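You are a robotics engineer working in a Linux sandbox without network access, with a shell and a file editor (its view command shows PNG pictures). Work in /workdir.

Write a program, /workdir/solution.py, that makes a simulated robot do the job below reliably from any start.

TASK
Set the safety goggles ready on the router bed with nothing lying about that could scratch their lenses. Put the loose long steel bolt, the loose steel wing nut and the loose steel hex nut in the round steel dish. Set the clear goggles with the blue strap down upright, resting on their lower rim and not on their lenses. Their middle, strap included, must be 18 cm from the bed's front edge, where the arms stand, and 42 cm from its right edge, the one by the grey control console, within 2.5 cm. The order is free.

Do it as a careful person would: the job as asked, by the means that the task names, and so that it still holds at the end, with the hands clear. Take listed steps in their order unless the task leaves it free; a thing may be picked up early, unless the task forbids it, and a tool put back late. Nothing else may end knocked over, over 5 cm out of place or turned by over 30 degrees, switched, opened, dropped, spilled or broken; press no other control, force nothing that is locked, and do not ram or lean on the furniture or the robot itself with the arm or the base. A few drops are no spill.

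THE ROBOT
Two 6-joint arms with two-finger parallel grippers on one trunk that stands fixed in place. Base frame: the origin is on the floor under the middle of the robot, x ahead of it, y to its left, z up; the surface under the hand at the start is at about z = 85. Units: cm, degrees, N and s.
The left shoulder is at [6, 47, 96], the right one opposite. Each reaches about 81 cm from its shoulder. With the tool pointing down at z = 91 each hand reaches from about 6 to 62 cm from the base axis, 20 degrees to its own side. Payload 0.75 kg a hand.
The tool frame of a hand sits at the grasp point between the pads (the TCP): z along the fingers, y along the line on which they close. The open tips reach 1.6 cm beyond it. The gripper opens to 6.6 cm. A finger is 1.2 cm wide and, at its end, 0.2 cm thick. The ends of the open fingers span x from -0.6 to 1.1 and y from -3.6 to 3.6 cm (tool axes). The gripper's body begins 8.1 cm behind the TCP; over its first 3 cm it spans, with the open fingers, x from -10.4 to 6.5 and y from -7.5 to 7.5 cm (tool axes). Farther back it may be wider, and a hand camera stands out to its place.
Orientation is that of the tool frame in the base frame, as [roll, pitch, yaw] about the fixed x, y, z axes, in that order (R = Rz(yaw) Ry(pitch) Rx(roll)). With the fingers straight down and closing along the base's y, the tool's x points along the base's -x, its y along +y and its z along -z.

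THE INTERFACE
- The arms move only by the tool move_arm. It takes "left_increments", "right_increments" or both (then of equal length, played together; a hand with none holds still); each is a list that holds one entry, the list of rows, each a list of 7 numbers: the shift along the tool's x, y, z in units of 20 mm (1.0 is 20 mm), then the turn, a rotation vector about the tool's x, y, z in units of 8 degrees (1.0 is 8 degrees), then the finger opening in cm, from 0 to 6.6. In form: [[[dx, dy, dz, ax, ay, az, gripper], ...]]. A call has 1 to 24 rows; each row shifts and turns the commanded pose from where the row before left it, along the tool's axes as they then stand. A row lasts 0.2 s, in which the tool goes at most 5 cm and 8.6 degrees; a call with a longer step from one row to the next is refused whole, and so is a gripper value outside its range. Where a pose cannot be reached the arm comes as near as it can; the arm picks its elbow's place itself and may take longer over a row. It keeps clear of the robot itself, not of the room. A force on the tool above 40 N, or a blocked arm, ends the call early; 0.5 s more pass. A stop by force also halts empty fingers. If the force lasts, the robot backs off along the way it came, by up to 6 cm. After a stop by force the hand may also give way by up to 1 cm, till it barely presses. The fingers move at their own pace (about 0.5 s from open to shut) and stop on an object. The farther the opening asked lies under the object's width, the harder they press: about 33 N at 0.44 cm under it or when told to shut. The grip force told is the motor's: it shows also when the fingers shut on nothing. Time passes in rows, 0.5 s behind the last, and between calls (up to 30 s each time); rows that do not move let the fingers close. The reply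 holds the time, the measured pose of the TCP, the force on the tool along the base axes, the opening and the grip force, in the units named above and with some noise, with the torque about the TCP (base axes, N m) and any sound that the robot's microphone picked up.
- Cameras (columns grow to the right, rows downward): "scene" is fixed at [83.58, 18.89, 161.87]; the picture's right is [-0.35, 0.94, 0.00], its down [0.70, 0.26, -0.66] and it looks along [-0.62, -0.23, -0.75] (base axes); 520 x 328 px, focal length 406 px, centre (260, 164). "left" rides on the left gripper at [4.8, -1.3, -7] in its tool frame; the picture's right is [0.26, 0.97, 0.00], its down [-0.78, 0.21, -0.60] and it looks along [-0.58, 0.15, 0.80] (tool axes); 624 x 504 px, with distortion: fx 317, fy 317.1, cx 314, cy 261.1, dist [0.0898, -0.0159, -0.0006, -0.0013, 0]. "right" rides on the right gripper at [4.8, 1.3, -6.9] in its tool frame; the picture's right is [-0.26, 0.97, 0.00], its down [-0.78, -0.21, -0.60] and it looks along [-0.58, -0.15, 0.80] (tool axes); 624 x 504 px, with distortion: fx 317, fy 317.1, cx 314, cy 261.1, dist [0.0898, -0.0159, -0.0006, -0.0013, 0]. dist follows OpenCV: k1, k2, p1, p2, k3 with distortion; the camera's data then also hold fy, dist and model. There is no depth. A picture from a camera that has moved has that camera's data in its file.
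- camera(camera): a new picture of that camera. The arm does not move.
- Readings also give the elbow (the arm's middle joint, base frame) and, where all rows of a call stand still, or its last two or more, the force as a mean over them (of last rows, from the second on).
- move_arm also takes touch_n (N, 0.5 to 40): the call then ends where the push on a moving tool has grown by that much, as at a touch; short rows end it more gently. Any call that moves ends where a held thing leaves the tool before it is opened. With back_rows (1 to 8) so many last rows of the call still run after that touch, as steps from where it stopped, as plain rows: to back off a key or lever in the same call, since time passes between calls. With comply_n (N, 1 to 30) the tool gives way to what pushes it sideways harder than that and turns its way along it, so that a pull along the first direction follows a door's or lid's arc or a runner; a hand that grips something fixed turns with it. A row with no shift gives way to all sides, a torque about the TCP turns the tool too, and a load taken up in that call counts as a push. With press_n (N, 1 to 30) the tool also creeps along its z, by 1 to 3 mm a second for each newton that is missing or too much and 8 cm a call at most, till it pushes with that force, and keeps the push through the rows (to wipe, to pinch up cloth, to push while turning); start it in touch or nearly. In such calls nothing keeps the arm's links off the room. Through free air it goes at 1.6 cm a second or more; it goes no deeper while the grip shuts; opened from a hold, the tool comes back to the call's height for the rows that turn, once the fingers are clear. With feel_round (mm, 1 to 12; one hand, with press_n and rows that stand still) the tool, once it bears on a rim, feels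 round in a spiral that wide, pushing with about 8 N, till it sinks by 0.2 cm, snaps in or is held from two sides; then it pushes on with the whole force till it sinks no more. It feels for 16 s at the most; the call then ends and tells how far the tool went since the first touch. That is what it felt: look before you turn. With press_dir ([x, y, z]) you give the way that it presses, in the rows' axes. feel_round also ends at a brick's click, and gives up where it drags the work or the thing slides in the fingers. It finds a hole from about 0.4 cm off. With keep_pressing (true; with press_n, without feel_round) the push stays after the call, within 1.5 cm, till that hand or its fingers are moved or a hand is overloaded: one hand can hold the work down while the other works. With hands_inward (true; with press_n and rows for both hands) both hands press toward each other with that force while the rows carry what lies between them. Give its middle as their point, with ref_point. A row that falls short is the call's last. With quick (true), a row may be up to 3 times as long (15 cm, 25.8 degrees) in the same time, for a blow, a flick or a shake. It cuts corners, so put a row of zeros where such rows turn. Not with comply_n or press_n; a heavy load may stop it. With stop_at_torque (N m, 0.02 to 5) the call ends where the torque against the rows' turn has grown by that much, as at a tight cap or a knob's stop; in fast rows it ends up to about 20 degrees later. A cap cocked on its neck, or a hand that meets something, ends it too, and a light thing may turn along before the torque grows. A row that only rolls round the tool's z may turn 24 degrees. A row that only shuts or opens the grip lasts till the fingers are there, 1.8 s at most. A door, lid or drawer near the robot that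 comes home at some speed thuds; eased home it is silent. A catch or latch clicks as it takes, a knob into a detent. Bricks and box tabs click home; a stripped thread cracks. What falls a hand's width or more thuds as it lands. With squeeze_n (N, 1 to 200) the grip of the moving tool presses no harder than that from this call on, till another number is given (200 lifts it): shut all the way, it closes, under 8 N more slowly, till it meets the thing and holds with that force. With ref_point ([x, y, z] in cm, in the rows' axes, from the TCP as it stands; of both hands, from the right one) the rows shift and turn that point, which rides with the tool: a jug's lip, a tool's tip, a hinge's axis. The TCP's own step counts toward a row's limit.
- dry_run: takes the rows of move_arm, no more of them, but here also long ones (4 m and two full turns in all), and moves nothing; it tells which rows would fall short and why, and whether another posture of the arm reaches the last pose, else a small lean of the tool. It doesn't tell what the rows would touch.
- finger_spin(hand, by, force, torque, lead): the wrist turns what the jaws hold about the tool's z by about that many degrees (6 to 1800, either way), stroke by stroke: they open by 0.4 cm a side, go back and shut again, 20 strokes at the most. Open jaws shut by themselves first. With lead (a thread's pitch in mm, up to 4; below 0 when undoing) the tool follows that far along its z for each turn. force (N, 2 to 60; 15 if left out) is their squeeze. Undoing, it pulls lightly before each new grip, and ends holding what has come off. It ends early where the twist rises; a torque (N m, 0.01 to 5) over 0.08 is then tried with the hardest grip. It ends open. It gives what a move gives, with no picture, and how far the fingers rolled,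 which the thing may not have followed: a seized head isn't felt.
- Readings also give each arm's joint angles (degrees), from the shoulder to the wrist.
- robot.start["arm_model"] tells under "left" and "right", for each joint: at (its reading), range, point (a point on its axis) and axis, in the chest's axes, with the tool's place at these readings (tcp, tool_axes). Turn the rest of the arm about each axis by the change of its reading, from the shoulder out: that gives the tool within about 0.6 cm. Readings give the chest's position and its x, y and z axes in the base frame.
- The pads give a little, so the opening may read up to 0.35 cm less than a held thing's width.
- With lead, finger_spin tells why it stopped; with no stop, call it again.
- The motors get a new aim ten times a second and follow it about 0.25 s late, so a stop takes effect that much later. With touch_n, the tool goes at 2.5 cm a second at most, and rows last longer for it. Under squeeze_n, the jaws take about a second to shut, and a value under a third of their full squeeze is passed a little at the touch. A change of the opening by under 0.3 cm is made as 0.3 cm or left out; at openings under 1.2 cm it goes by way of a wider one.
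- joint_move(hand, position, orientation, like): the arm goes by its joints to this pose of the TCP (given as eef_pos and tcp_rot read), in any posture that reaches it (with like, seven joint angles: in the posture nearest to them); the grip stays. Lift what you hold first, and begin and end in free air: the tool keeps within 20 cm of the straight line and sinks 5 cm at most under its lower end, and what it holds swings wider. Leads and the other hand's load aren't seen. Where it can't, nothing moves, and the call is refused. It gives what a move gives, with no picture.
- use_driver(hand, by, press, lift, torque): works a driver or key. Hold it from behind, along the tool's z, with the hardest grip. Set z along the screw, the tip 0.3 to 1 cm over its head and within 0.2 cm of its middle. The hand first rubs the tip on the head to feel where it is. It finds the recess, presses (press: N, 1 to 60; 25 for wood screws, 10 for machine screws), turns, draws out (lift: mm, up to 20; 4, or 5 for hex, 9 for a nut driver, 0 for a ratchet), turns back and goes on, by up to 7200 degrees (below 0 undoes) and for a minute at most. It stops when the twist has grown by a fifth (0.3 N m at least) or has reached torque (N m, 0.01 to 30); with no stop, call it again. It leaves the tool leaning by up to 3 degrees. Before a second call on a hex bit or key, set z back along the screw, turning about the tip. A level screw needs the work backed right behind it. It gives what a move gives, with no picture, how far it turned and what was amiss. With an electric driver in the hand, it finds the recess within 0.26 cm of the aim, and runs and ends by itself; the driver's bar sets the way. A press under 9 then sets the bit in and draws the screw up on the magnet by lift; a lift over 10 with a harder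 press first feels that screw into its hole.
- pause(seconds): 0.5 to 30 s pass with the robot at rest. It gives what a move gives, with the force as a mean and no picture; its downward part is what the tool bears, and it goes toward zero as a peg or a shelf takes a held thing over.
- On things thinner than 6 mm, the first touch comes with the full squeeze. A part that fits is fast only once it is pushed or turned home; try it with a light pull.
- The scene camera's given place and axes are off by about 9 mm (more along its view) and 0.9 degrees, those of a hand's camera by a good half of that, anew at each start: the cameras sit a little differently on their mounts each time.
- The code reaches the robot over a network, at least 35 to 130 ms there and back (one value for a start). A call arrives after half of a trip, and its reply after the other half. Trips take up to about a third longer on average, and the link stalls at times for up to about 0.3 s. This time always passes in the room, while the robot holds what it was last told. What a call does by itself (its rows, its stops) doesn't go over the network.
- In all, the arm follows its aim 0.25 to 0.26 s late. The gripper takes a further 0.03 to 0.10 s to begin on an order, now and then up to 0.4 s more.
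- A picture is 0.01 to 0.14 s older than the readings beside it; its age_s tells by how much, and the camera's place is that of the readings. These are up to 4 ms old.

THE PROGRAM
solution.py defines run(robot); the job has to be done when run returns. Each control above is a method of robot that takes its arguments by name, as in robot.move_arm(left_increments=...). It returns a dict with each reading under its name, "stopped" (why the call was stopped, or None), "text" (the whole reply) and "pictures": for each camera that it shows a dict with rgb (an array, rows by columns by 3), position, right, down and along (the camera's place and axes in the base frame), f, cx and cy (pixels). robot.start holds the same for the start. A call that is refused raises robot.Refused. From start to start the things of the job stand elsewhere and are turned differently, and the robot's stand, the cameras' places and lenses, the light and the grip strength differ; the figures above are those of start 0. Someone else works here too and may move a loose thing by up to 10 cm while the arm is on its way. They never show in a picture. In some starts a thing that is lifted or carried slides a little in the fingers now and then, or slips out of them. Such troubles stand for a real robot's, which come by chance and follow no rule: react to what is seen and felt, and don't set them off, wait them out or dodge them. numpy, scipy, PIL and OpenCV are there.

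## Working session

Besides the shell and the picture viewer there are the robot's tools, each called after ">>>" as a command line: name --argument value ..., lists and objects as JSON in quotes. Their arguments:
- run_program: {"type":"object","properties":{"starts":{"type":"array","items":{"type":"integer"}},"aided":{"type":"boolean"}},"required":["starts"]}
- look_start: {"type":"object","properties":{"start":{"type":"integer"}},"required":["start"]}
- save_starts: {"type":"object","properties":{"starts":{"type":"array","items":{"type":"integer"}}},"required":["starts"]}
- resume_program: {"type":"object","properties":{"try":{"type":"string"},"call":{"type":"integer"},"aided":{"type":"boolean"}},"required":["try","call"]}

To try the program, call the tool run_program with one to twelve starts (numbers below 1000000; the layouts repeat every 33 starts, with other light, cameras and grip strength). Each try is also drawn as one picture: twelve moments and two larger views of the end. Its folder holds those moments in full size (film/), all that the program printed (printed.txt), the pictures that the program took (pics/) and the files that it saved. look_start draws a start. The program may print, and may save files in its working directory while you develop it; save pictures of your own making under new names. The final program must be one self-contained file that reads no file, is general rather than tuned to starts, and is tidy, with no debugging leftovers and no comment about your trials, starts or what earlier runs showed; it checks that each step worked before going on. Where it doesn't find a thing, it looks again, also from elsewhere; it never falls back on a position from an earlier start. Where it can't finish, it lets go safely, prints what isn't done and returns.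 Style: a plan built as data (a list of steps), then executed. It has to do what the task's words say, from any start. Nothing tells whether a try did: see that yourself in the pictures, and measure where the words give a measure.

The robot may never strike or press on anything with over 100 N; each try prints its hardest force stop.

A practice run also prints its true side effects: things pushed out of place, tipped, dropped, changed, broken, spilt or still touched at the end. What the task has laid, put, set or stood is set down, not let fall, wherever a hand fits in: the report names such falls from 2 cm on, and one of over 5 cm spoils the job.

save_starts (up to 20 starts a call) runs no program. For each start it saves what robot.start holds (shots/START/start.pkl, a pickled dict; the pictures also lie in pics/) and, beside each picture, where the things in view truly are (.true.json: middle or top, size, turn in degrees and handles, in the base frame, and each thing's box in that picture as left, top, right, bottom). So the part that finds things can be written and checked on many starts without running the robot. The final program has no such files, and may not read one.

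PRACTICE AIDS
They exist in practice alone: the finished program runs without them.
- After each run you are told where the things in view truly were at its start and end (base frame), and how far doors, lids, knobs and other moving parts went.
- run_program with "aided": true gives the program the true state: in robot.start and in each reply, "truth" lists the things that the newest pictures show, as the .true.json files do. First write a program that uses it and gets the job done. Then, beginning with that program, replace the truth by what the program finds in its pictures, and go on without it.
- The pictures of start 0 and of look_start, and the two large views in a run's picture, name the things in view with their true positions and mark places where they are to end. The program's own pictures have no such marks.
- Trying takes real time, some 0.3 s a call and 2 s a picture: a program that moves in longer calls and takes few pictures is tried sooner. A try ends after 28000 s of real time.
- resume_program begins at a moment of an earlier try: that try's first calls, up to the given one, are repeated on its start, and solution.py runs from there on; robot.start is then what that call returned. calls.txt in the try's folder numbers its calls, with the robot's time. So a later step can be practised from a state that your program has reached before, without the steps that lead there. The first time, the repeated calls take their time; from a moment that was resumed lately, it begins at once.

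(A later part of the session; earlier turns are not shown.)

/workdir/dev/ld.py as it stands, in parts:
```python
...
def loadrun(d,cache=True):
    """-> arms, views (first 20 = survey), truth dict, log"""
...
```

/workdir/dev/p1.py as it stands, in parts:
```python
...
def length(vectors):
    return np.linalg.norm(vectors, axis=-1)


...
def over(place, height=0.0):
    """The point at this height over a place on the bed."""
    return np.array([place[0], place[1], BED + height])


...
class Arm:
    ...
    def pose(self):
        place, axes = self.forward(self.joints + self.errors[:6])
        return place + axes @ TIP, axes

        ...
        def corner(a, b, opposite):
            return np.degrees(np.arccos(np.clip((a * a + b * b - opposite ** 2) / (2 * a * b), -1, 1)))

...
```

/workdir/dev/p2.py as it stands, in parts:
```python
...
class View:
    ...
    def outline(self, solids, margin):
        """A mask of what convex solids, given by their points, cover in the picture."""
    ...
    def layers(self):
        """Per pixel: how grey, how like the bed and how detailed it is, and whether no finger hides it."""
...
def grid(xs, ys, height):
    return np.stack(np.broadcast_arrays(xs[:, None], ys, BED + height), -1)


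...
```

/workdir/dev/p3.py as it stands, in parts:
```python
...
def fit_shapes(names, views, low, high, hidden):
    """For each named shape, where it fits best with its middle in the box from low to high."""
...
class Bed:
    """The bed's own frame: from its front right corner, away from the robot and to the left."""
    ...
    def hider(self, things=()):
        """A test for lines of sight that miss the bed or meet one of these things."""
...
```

>>> run_program --starts '[0,3]' --aided true

```text
start 0: the program ran to its end; ended at 1048 s after 887 calls; force stops 0; side effects: none; picture: runs/007_start0/film.png
truly, at the start (base frame, cm): bolt middle [26.8, 27.0, 85.9], turned -24.0 degrees; steel parts dish middle [32.2, 8.8, 87.1], turned 82.0 degrees; wing nut middle [55.4, 0.7, 86.0], turned -67.0 degrees; nut middle [40.2, 23.1, 85.4], turned 39.0 degrees; safety goggles middle [37.0, -13.0, 88.7], turned 0.0 degrees; router bed front strip top [34.8, 1.0, 85.0], turned -90.0 degrees; locating pin middle [51.0, -12.5, 87.6], turned -90.0 degrees; tool setter pad middle [52.0, -19.0, 86.8], slid to -0.0 (shut 0.0, open 0.3); locating pin middle [54.0, -12.5, 87.6], turned -90.0 degrees; tool setter middle [52.0, -19.0, 85.8], turned -90.0 degrees; wing nut middle [55.9, 17.1, 87.6], turned -90.0 degrees; pin block middle [55.5, -12.5, 86.0], turned -90.0 degrees; locating pin middle [57.0, -12.5, 87.6], turned -90.0 degrees; engraving router bit middle [53.8, -25.5, 87.3], turned -90.0 degrees; hold-down clamp middle [56.1, 17.1, 86.0], turned 91.0 degrees; clamp bolt middle [55.9, 17.1, 86.3], turned -90.0 degrees
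truly, at the end (base frame, cm): bolt middle [27.1, 27.1, 85.9], turned -24.0 degrees; steel parts dish middle [32.2, 8.8, 87.1], turned 82.0 degrees; wing nut middle [55.9, 0.5, 86.0], turned -28.0 degrees; nut middle [40.3, 22.9, 85.4], turned 39.0 degrees; safety goggles middle [39.6, -30.3, 88.7], turned 4.0 degrees; router bed front strip top [34.8, 1.0, 85.0], turned -90.0 degrees; down jog key middle [51.6, -50.8, 90.3], slid to -0.0 (shut 0.0, open 0.3); program dial middle [53.5, -56.5, 90.9], turned to 180.0 degrees (shut 0.0, open 180.0); power switch middle [53.5, -65.5, 90.9], turned to 0.0 degrees (shut 0.0, open 90.0); forward jog key middle [52.0, -45.3, 90.3], slid to -0.0 (shut 0.0, open 0.3); right jog key middle [54.5, -48.0, 90.3], slid to -0.0 (shut 0.0, open 0.3); up jog key middle [57.2, -50.8, 90.3], slid to -0.0 (shut 0.0, open 0.3); left jog key middle [54.5, -42.6, 90.3], slid to -0.0 (shut 0.0, open 0.3); back jog key middle [57.0, -45.3, 90.3], slid to -0.0 (shut 0.0, open 0.3); pause key middle [60.8, -57.2, 90.3], slid to -0.0 (shut 0.0, open 0.3); home key middle [59.9, -45.3, 90.3], slid to -0.0 (shut 0.0, open 0.3)
truly, parts that move: tool setter pad slides from 0 (shut) to 3 (open) mm: -0 at the start, -0 to -0 on the way, -0 at the end; emergency stop button slides from 0 (shut) to 8 (open) mm: 0 at the start, 0 to 0 on the way, 0 at the end; down jog key slides from 0 (shut) to 3 (open) mm: -0 at the start, -0 to -0 on the way, -0 at the end; pause key slides from 0 (shut) to 3 (open) mm: -0 at the start, -0 to -0 on the way, -0 at the end; up jog key slides from 0 (shut) to 3 (open) mm: -0 at the start, -0 to -0 on the way, -0 at the end; right jog key slides from 0 (shut) to 3 (open) mm: -0 at the start, -0 to -0 on the way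, -0 at the end; start key slides from 0 (shut) to 3 (open) mm: -0 at the start, -0 to -0 on the way, -0 at the end; forward jog key slides from 0 (shut) to 3 (open) mm: -0 at the start, -0 to -0 on the way, -0 at the end
 5), ([-0.06, -0.01, 0.01], 6), ([-0.02, -0.03, -0.0], 9), ([-0.02, -0.03, -0.0], 12), ([0.01, -0.05, 0.01], 14), ([0.02, -0.06, 0.01], 16), ([0.02, -0.06, -0.0], 14), ([0.03, -0.05, -0.0], 14), ([0.03, -0.05, -0.0], 18)]
seen [('dish', [31.8, 8.8], 0.96)]
seen []
seen []
seen [('hex nut', [39.9, 23.0], 0.85), ('bolt', [26.7, 27.2], 0.9)]
grasp hex nut left lean 0 off -0 uneven 0 room 5.3
glance hex nut [-0.2  0. ] -68 0.91
[6, ([-0.02, 0.09, 0.52], 6), ([-0.13, -0.05, 0.38], 4), ([0.16, -0.0, 0.38], 4), ([0.0, 0.08, 0.19], 2), ([0.02, -0.14, 0.05], 6), ([-0.05, -0.0, -0.14], 8), ([-0.04, -0.0, -0.14], 10), ([-0.03, -0.01, -0.15], 10), ([-0.01, -0.01, -0.16], 17), ([-0.02, -0.03, -0.16], 14), ([-0.02, -0.03, -0.16], 18)]
gap 1.52
glance dish [-0.01 -0.12] 2 0.34
put the hex nut in the dish: the dish is not where it was
[3, ([-0.16, -0.02, 0.5], 2), ([0.04, 0.01, 0.43], 4), ([-0.07, -0.08, 0.05], 6), ([0.15, -0.03, 0.04], 3), ([0.21, -0.01, 0.05], 3), ([0.09, -0.02, 0.03], 6), ([0.04, -0.03, 0.02], 8), ([-0.04, -0.04, 0.03], 6), ([-0.03, -0.05, 0.02], 12), ([-0.04, -0.04, 0.01], 16)]
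seen [('dish', [31.8, 8.8], 0.96)]
seen []
seen []
seen [('hex nut', [39.9, 23.0], 0.86)]
grasp hex nut left lean 0 off 0 uneven 0 room 5.2
glance hex nut [-0.2  0. ] -69 0.92
[4, ([-0.02, 0.08, 0.45], 5), ([0.07, 0.04, 0.26], 6), ([0.1, -0.02, 0.19], 6), ([-0.12, -0.15, 0.08], 3), ([-0.02, 0.07, -0.12], 3), ([-0.03, 0.06, -0.13], 8), ([-0.03, 0.06, -0.14], 10), ([-0.01, 0.04, -0.15], 18)]
gap 1.53
glance dish [-0.11  0.05] -8 0.51
put the hex nut in the dish: the dish is not where it was
[5, ([-0.02, -0.05, 0.4], 4), ([0.03, 0.14, 0.18], 3), ([-0.04, -0.08, 0.12], 5), ([0.01, -0.06, 0.01], 6), ([0.03, -0.06, 0.01], 7), ([0.04, -0.06, 0.01], 9), ([0.04, -0.05, -0.0], 13), ([0.06, -0.06, -0.01], 16), ([0.07, -0.04, -0.01], 14), ([0.06, -0.04, -0.0], 13), ([0.06, -0.04, -0.0], 11), ([0.05, -0.05, -0.01], 16)]
grasp goggles right lean 0 off 0 uneven 0 room 7.4
glance goggles [-0.56 -0.22] 7 0.79
gap 4.21
lift 3.099999999999997
[3, ([0.07, 0.02, 0.84], 2), ([-0.1, 0.02, 0.71], 6), ([-0.01, -0.13, 0.54], 6), ([-0.05, -0.02, 0.38], 6), ([0.01, 0.13, 0.21], 6), ([0.09, -0.01, 0.04], 5), ([0.1, 0.03, 0.04], 7), ([0.1, 0.05, 0.03], 8), ([0.1, 0.02, 0.04], 16)]
seen [('goggles', [38.8, -29.9], 0.83)]
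[17.59136335 42.22354466]
seen [('bolt', [26.7, 27.2], 0.9), ('hex nut', [40.0, 23.0], 0.86), ('wing nut', [55.4, 0.6], 0.74), ('dish', [31.8, 8.8], 0.96), ('goggles', [38.8, -29.9], 0.87)]

start 3: the program crashed; ended at 450 s after 338 calls; force stops 1, the hardest at 40 N; side effects: none; picture: runs/007_start3/film.png
truly, at the start (base frame, cm): bolt middle [42.6, 33.2, 85.9], turned 133.0 degrees; steel parts dish middle [39.2, 12.5, 87.1], turned -3.0 degrees; wing nut middle [59.3, 5.2, 86.0], turned -120.0 degrees; nut middle [36.1, 32.8, 85.4], turned -139.0 degrees; safety goggles middle [38.4, -6.9, 88.7], turned 89.0 degrees; router bed front strip top [39.8, 6.0, 85.0], turned -90.0 degrees; locating pin middle [56.0, -7.5, 87.6], turned -90.0 degrees; tool setter pad middle [57.0, -14.0, 86.8], slid to -0.0 (shut 0.0, open 0.3); locating pin middle [59.0, -7.5, 87.6], turned -90.0 degrees; tool setter middle [57.0, -14.0, 85.8], turned -90.0 degrees; pin block middle [60.5, -7.5, 86.0], turned -90.0 degrees; locating pin middle [62.0, -7.5, 87.6], turned -90.0 degrees; engraving router bit middle [58.8, -20.5, 87.3], turned -90.0 degrees; bit rack middle [60.2, -20.5, 86.0], turned -90.0 degrees; locating pin middle [65.0, -7.5, 87.6], turned -90.0 degrees; ball-nose router bit middle [61.6, -20.5, 87.3], turned -90.0 degrees
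truly, at the end (base frame, cm): bolt middle [42.9, 33.0, 85.9], turned 134.0 degrees; steel parts dish middle [39.2, 12.5, 87.1], turned -3.0 degrees; wing nut middle [59.3, 5.2, 86.0], turned -120.0 degrees; safety goggles middle [38.4, -6.9, 88.7], turned 89.0 degrees; router bed front strip top [39.8, 6.0, 85.0], turned -90.0 degrees; wing nut middle [60.9, 22.1, 87.6], turned -90.0 degrees; hold-down clamp middle [61.1, 22.1, 86.0], turned 91.0 degrees; clamp bolt middle [60.9, 22.1, 86.3], turned -90.0 degrees; program dial middle [58.5, -51.5, 90.9], turned to 180.0 degrees (shut 0.0, open 180.0); power switch middle [58.5, -60.5, 90.9], turned to 0.0 degrees (shut 0.0, open 90.0); down jog key middle [56.6, -45.8, 90.3], slid to -0.0 (shut 0.0, open 0.3); forward jog key middle [57.0, -40.3, 90.3], slid to -0.0 (shut 0.0, open 0.3); right jog key middle [59.5, -43.0, 90.3], slid to -0.0 (shut 0.0, open 0.3); up jog key middle [62.2, -45.8, 90.3], slid to -0.0 (shut 0.0, open 0.3); left jog key middle [59.5, -37.6, 90.3], slid to -0.0 (shut 0.0, open 0.3); back jog key middle [62.0, -40.3, 90.3], slid to -0.0 (shut 0.0, open 0.3)
truly, parts that move: tool setter pad slides from 0 (shut) to 3 (open) mm: -0 at the start, -0 to -0 on the way, -0 at the end; emergency stop button slides from 0 (shut) to 8 (open) mm: 0 at the start, 0 to 0 on the way, 0 at the end; pause key slides from 0 (shut) to 3 (open) mm: -0 at the start, -0 to -0 on the way, -0 at the end; up jog key slides from 0 (shut) to 3 (open) mm: -0 at the start, -0 to -0 on the way, -0 at the end; right jog key slides from 0 (shut) to 3 (open) mm: -0 at the start, -0 to -0 on the way, -0 at the end; start key slides from 0 (shut) to 3 (open) mm: -0 at the start, -0 to -0 on the way, -0 at the end;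 forward jog key slides from 0 (shut) to 3 (open) mm: -0 at the start, -0 to -0 on the way, -0 at the end; left jog key slides from 0 (shut) to 3 (open) mm: -0 at the start, -0 to -0 on the way, -0 at the end
.04], 4), ([0.02, -0.01, 0.04], 9), ([0.03, -0.01, 0.04], 12), ([0.06, -0.02, 0.04], 15), ([0.09, -0.02, 0.04], 18), ([0.13, -0.05, 0.03], 19)]
seen [('dish', [39.3, 11.9], 0.96)]
seen []
seen []
seen [('bolt', [43.2, 32.4], 0.9)]
grasp bolt left lean 0 off 0 uneven 0 room 3.3
glance bolt [ 0.09 -0.13] 0 0.85
[6, ([-0.01, -0.07, 0.71], 2), ([0.06, -0.0, 0.7], 2), ([-0.04, 0.01, 0.37], 4), ([-0.0, 0.03, 0.14], 12), ([0.0, 0.03, 0.15], 9), ([0.0, 0.03, 0.15], 10), ([0.01, 0.03, 0.15], 14), ([0.01, 0.03, 0.15], 15), ([0.01, 0.03, 0.15], 16), ([0.02, 0.04, 0.15], 19)]
gap 0.83
glance dish [ 0.04 -0.27] -5 0.49
put the bolt in the dish: the dish is not where it was
[6, ([-0.03, 0.05, 0.63], 5), ([-0.02, -0.12, 0.46], 6), ([0.05, 0.15, 0.23], 7), ([0.08, 0.08, 0.25], 8), ([0.14, -0.01, 0.22], 12), ([0.13, -0.01, 0.21], 13), ([0.11, -0.04, 0.18], 13), ([0.1, -0.05, 0.17], 14), ([0.08, -0.06, 0.16], 15), ([0.07, -0.06, 0.16], 17), ([0.0, -0.07, 0.13], 17), ([-0.01, -0.06, 0.12], 17)]
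Traceback (most recent call last):
  File "solution.py", line 1103, in run
    action(job, *arguments)
    ~~~~~~^^^^^^^^^^^^^^^^^
  File "solution.py", line 1064, in stow
    raise Trouble("the dish is not where it was")
<run_path>.Trouble: the dish is not where it was

During handling of the above exception, another exception occurred:

Traceback (most recent call last):
  File "solution.py", line 1124, in run
    try: _run(robot)
         ~~~~^^^^^^^
  File "solution.py", line 1107, in run
    job.recover()
    ~~~~~~~~~~~^^
  File "solution.py", line 1017, in recover
    self.let_go(arm)
    ~~~~~~~~~~~^^^^^
  File "solution.py", line 997, in let_go
    arm.grip(arm.gap + 1 if arm.gap < 2.5 else WIDE)
    ~~~~~~~~^^^^^^^^^^^^^^^^^^^^^^^^^^^^^^^^^^^^^^^^
  File "solution.py", line 253, in grip
    self.play([self.command] * 3, **options)
    ~~~~~~~~~^^^^^^^^^^^^^^^^^^^^^^^^^^^^^^^
  File "solution.py", line 214, in play
    self.note(reply)
    ~~~~~~~~~^^^^^^^
  File "solution.py", line 193, in note
    raise Trouble(f"the {self.side} arm stopped: {reply['stopped']}")
<run_path>.Trouble: the left arm stopped: stopped in row 1 (left hand): the force on the tool passed its limit at 40 N (the readings are from after the stop); the commanded pose is now the measured one
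```

```bash
cd /workdir && wc -l dev/p?.py; grep -v '^\[' runs/007_start0/printed.txt | head -40 | cut -c1-150; echo; grep -v '^\[' runs/007_start3/printed.txt | head -24| cut -c1-170; cd dev; cat > tr.py <<'E'
from ld import *
arms,V,T,log=loadrun(sys.argv[1]);a0,a1=int(sys.argv[2]),int(sys.argv[3])
A={a.side:a for a in arms}
for i,(n,k,r) in list(enumerate(log))[a0:a1 or None]:
    if n=='camera': print(i,n,k);continue
    s=k.get('hand') or ('left' if 'left_increments' in k else 'right');a=A[s];a.reply=r
    rows=np.array(k.get(s+'_increments',[[[0]*7]])[0])
    print(i,n[:5],s[0],len(rows),rows[:,:3].sum(0)*2,'g%.1f'%rows[-1,6],'tip',a.pose[0],'F',np.array(r[s+'_ft_force']),r[s+'_finger_gap'],r[s+'_grasp_force'],(r['stopped'] or '')[:90])
E
python3 tr.py 007_start3 -30 0
```

```text
  258 dev/p1.py
  198 dev/p2.py
  259 dev/p3.py
  137 dev/p4.py
  255 dev/p5.py
 1107 total
calibrated on 973 matches, to 0.33 px
seen [('bolt', [26.5, 27.1], 0.9), ('hex nut', [39.8, 23.1], 0.86), ('wing nut', [55.0, 0.8], 0.77), ('dish', [31.8, 8.8], 0.96), ('goggles', [36.5, -
grasp wing nut left lean 24 off 29 uneven -2 room -0.0
glance wing nut [-0.12 -0.  ] 1 0.67
gap 1.32
glance dish [ 1.78 -0.7 ] 2 0.35
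put the wing nut in the dish: the dish is not where it was
seen [('dish', [31.8, 8.8], 0.96)]
seen []
seen []
seen [('wing nut', [55.0, 0.7], 0.77)]
grasp wing nut left lean 28 off 19 uneven -2 room 0.0
glance wing nut [-0.09  0.04] 0 0.66
gap 1.27
glance dish [ 0.18 -0.38] -8 0.45
put the wing nut in the dish: the dish is not where it was
seen [('dish', [31.8, 8.8], 0.96)]
seen []
seen []
seen [('wing nut', [55.2, 0.6], 0.76)]
grasp wing nut left lean 28 off 8 uneven -7 room 0.0
glance wing nut [-0.19  0.06] -1 0.76
gap 1.15
glance dish [-0.05  0.03] -2 0.33
put the wing nut in the dish: the dish is not where it was
seen [('dish', [31.8, 8.8], 0.96)]
grasp bolt left lean 0 off -0 uneven 0 room 5.4
glance bolt [ 0.03 -0.03] -1 0.87
gap 0.83
glance dish [ 0.46 -0.51] -2 0.38
put the bolt in the dish: the dish is not where it was
seen [('dish', [31.8, 8.8], 0.96)]
seen []
seen []
seen [('bolt', [26.5, 27.1], 0.9), ('wing nut', [55.4, 0.6], 0.74)]
grasp bolt left lean 0 off 0 uneven 0 room 5.4
glance bolt [ 0.   -0.05] -1 0.86
gap 0.83
glance dish [ 0.3  -1.42] -2 0.32
put the bolt in the dish: the dish is not where it was

calibrated on 860 matches, to 0.34 px
seen [('bolt', [42.9, 32.6], 0.89), ('hex nut', [36.5, 32.3], 0.88), ('wing nut', [59.4, 4.4], 0.73), ('dish', [39.2, 11.9], 0.96), ('goggles', [38.0, -7.5], 0.92)]
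grasp wing nut right lean 44 off -11 uneven -3 room 0.5
glance wing nut [-0.56  0.01] -16 0.5
put the wing nut in the dish: the wing nut is not where it was
seen [('wing nut', [59.3, 4.3], 0.71)]
grasp wing nut right lean 44 off -11 uneven -2 room 0.5
glance wing nut [-0.18 -0.01] 2 0.52
put the wing nut in the dish: the wing nut is not where it was
seen []
seen [('wing nut', [59.3, 4.3], 0.72)]
grasp wing nut right lean 44 off -11 uneven -3 room 0.5
glance wing nut [-0.17 -0.06] 0 0.56
put the wing nut in the dish: the wing nut is not where it was
grasp bolt left lean 0 off 0 uneven 0 room 3.0
glance bolt [ 0.07 -0.12] 0 0.85
gap 0.86
glance dish [ 0.03 -0.25] -1 0.5
put the bolt in the dish: the dish is not where it was
seen [('dish', [39.2, 11.9], 0.96)]
seen []
seen []
seen [('wing nut', [59.4, 4.4], 0.72), ('bolt', [43.0, 32.5], 0.9)]
grasp bolt left lean 0 off 0 uneven 0 room 3.1
calibrated on 860 matches, to 0.34 px
308 move_ l 1 [-0.02 -0.05  0.16] g3.2 tip [43.58 32.04 85.15] F [-4.5  4.3 14.9] 3.2 0.0 
309 move_ l 1 [-0.02 -0.05  0.16] g3.2 tip [43.58 32.04 85.15] F [-11.1   6.8  16.1] 3.2 0.2 
310 move_ l 1 [-0.02 -0.05  0.16] g3.2 tip [43.59 32.05 85.15] F [-11.3   5.8  19.1] 3.17 0.1 
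311 move_ l 1 [ 0.01 -0.   -0.3 ] g3.2 tip [43.59 32.05 85.15] F [-9.7  5.  15.9] 3.2 0.0 
312 move_ l 3 [0. 0. 0.] g0.0 tip [43.69 32.11 85.13] F [-5.4  5.5 15.1] 0.83 27.4 
313 move_ l 5 [-0.26  0.22 -6.41] g0.0 tip [43.22 31.75 89.11] F [-2.   1.1 -9.8] 0.83 26.9 
314 move_ l 1 [ 0.26  0.94 -1.03] g0.0 tip [43.86 32.21 90.22] F [ 2.4 -1.9 -6.7] 0.83 26.8 
315 move_ l 1 [ 0.12 -0.1   0.8 ] g0.0 tip [44.11 32.21 90.31] F [ 5.3 -3.3 -1.5] 0.83 27.1 
316 move_ l 1 [ 0.43 -0.62  0.95] g0.0 tip [43.7  32.19 90.05] F [ 5.  -1.   3.6] 0.83 27.2 
317 move_ l 19 [-16.5  -15.14  -1.19] g0.0 tip [37.98 10.65 90.33] F [-14.4  17.3  -4.5] 0.83 27.5 
318 camera {'camera': 'left'}
319 move_ l 1 [ 0.  0. -0.] g0.0 tip [37.98 10.65 90.33] F [-13.9  17.3  -4.2] 0.83 26.8 
320 move_ l 13 [16.8  14.51 -0.16] g0.0 tip [43.56 32.1  90.05] F [16.4 -6.6 -0.9] 0.83 27.0 
321 move_ l 5 [-0.11 -0.23  4.64] g0.0 tip [43.67 31.96 86.77] F [ 3.  -1.1  6.7] 0.83 27.0 
322 move_ l 1 [0.22 0.04 0.3 ] g0.0 tip [43.58 31.98 86.41] F [ 1.6 -1.3  4.4] 0.83 27.2 
323 move_ l 3 [-0.01  0.14  0.59] g0.0 tip [43.6  32.14 85.91] F [ 2.8 -2.1  6.2] 0.83 27.3 
324 move_ l 1 [-0.17 -0.25  0.14] g0.0 tip [43.56 32.1  85.77] F [0.7 0.6 5. ] 0.83 26.8 
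325 move_ l 1 [0.01 0.1  0.16] g0.0 tip [43.57 31.93 85.61] F [ 3.  -2.9  5.9] 0.83 26.6 
326 move_ l 1 [0.14 0.21 0.15] g0.0 tip [43.64 32.21 85.37] F [ 2.2 -1.4  6.7] 0.83 26.5 
327 move_ l 1 [-0.24 -0.45  0.14] g0.0 tip [43.67 32.13 85.4 ] F [-0.2  2.1  8.5] 0.83 27.0 
328 move_ l 1 [-0.04 -0.18  0.15] g0.0 tip [43.73 32.05 85.37] F [ 5.7 -0.6 11.6] 0.83 27.1 
329 move_ l 1 [ 0.15 -0.07  0.15] g0.0 tip [43.72 32.04 85.36] F [ 9.2 -0.2 13. ] 0.83 26.6 
330 move_ l 1 [ 0.16 -0.07  0.15] g0.0 tip [43.69 32.02 85.33] F [11.5 -1.2 13.4] 0.83 27.0 
331 move_ l 1 [0.17 0.1  0.16] g0.0 tip [43.68 32.01 85.32] F [15.1 -4.1 14.4] 0.83 26.8 
332 move_ l 1 [ 0.03 -0.04  0.15] g0.0 tip [43.67 31.99 85.31] F [11.5 -2.7 14.9] 0.83 26.9 
333 move_ l 1 [ 0.19 -0.02  0.15] g0.0 tip [43.65 31.99 85.31] F [11.8 -3.5 17. ] 0.83 26.9 
334 move_ l 1 [ 0.08 -0.01  0.15] g0.0 tip [43.59 31.99 85.28] F [10.9 -3.4 17.1] 0.83 26.8 
335 move_ l 1 [-0.04  0.19  0.04] g0.0 tip [43.58 31.99 85.27] F [ 7.6 -3.5 16.8] 0.83 27.1 
336 move_ l 1 [ 0.02 -0.   -0.3 ] g0.0 tip [43.57 32.01 85.27] F [ 2.7  0.  13.5] 0.83 27.0 
337 move_ l 3 [0. 0. 0.] g1.8 tip [43.43 31.96 85.12] F [ 0.5 -0.9  4.4] 1.8 0.0 stopped in row 1 (left hand): the force on the tool passed its limit at 40 N (the readings
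```

```bash
cd /workdir/dev && python3 e9.py 007_start0 007_start3 006_start30 | grep -v '^  ' ; cat > e13.py <<'E'
from ld import *
ims=[]
for d in ('007_start0','007_start3'):
    arms,V,T,log=loadrun(d)
    W=[v for v in V if v.gap<6]
    for v in (W[0:9:2] if d.endswith('0') else [V[20]]):
        im=v.rgb[...,::-1].copy();im[...,2][v.layers[...,3]==0]=120
        g=cv2.cvtColor(np.uint8(np.clip(v.layers[...,0],0,1)*255),cv2.COLOR_GRAY2BGR)
        ims.append(cv2.resize(np.hstack([im,g]),None,fx=.6,fy=.6,interpolation=cv2.INTER_AREA))
cv2.imwrite('m2.png',np.vstack([np.hstack(ims[i:i+2]) for i in (0,2,4)]))
E
python3 e13.py
```

```text
calibrated on 973 matches, to 0.33 px
007_start0 [-1.01  0.  ] -0.35
3829 18.0
007_start3 [-1.21 -0.4 ] -0.82
4794 14.8
006_start30 [0.52 0.3 ] 0.59
3976 17.2
```

View /workdir/dev/m.png

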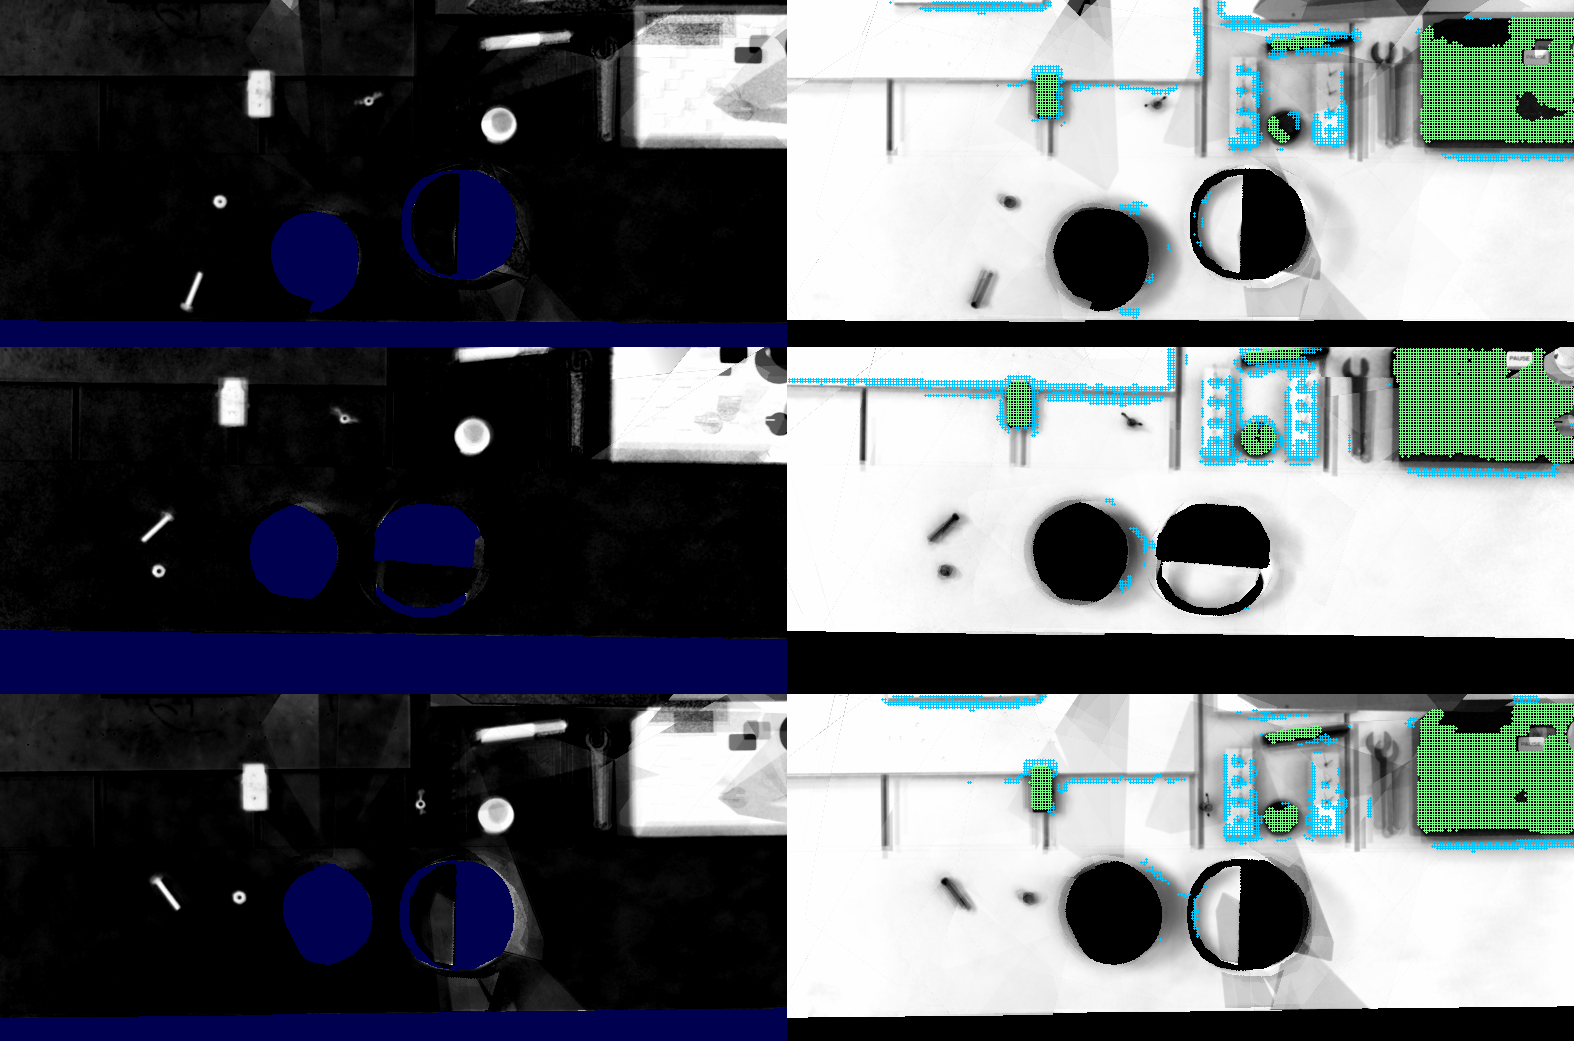

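View /workdir/dev/m2.png

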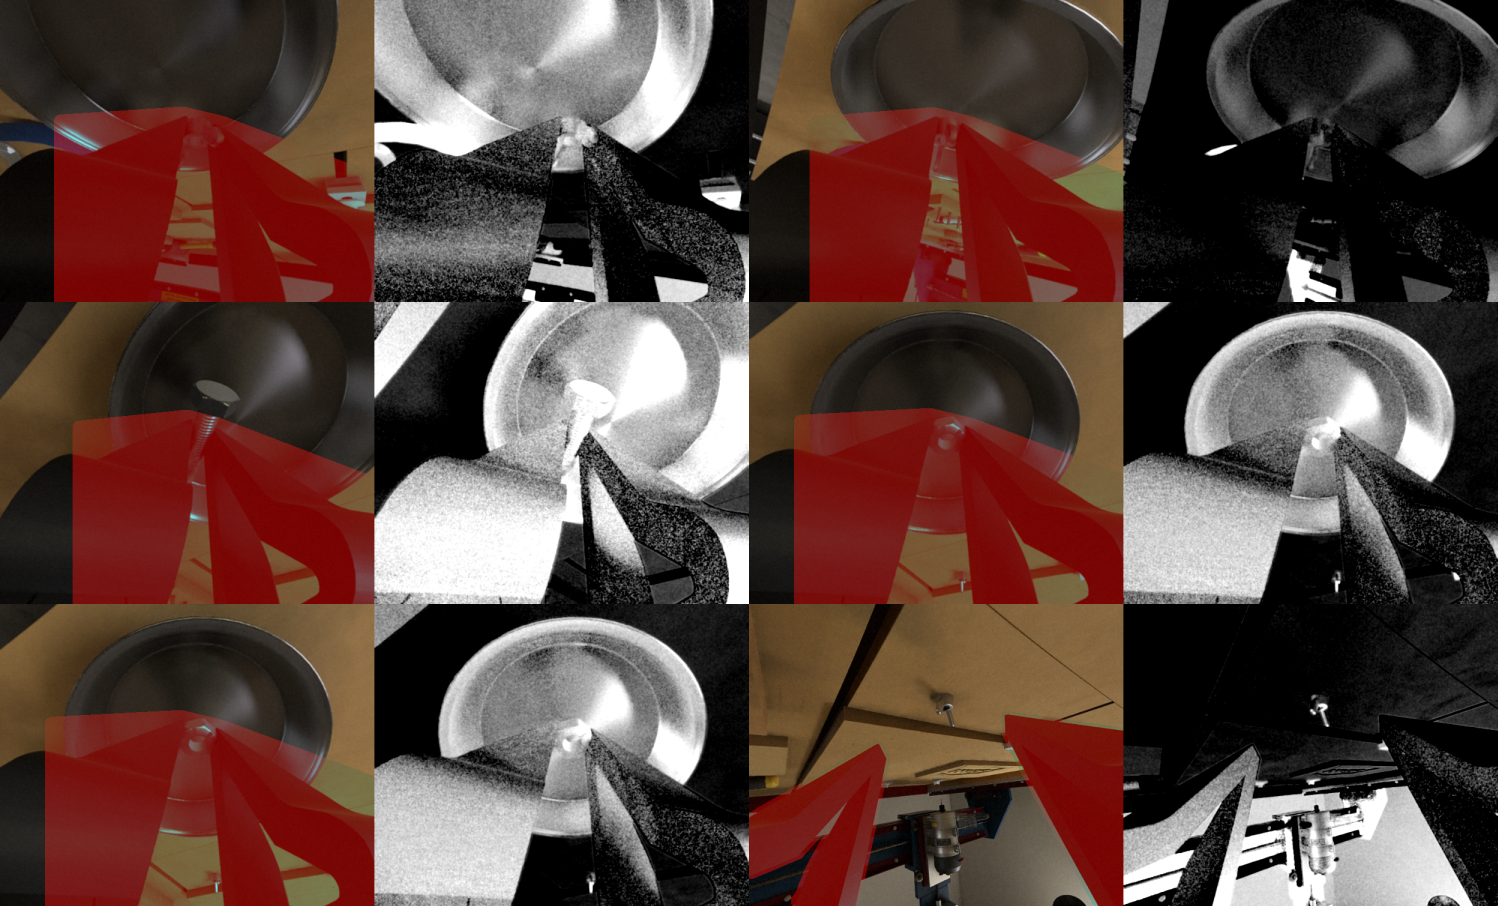

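```bash
cd /workdir/dev && cat > e14.py <<'E'
from ld import *
for d in ('007_start0','006_start30','006_start24'):
    arms,V,T,log=loadrun(d);o=[];b=[]
    bed=Bed(V[:20])
    P=grid(np.arange(24,47,1.),np.arange(-65,50,1.),0).reshape(-1,3)+[bed.corner[0]-22,bed.corner[1]+72,0]
    for v in V[:24]:
        red, green, blue = cv2.split(cv2.GaussianBlur(np.float32(v.rgb), (0, 0), 0.7))
        m=~v.arm.fingers&(red > 1.35 * blue) & (red > green) & (green > blue) & (red > 50)
        o.append(np.median(blue[m]/red[m]));b.append(int(np.median(red[m])))
    print(np.array(o),b)
    if d.endswith('30'):
        g=fit_shapes(['goggles'],V[:20],np.array([30,-20]),np.array([45,-5]),bed.hider())['goggles'];ims=[]
        for v in sorted(V[:20],key=lambda v:length(v.place-over(g.place)))[:8]:
            im=v.rgb[...,::-1].copy();m=v.outline(g.solids,.45);im[m&~ndimage.binary_erosion(m,iterations=2)]=(0,255,0);im[...,2][v.layers[...,3]==0]=120
            ims.append(cv2.resize(im,None,fx=.6,fy=.6,interpolation=cv2.INTER_AREA))
        cv2.imwrite('m.png',np.vstack([np.hstack(ims[i:i+4]) for i in (0,4)]))
E
python3 e14.py
```

```text
[0.45 0.43 0.43 0.45 0.45 0.45 0.44 0.44 0.44 0.46 0.49 0.48 0.49 0.49 0.48 0.49 0.49 0.48 0.47 0.47 0.46 0.47 0.47 0.48] [105, 100, 121, 131, 137, 133, 128, 115, 124, 132, 126, 111, 126, 134, 138, 139, 127, 119, 94, 107, 91, 112, 97, 117]
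[0.46 0.46 0.46 0.46 0.46 0.46 0.46 0.46 0.46 0.47 0.49 0.48 0.49 0.49 0.48 0.49 0.49 0.48 0.48 0.48 0.47 0.48 0.47 0.48] [111, 119, 118, 109, 109, 112, 117, 119, 113, 129, 135, 120, 142, 162, 145, 153, 154, 131, 126, 125, 129, 127, 134, 146]
[0.46 0.45 0.44 0.47 0.47 0.47 0.45 0.45 0.47 0.48 0.42 0.42 0.43 0.43 0.42 0.44 0.43 0.42 0.42 0.42 0.42 0.42 0.41 0.42] [95, 93, 89, 105, 112, 107, 92, 92, 109, 117, 119, 112, 131, 130, 139, 147, 141, 127, 120, 136, 114, 107, 106, 135]
```

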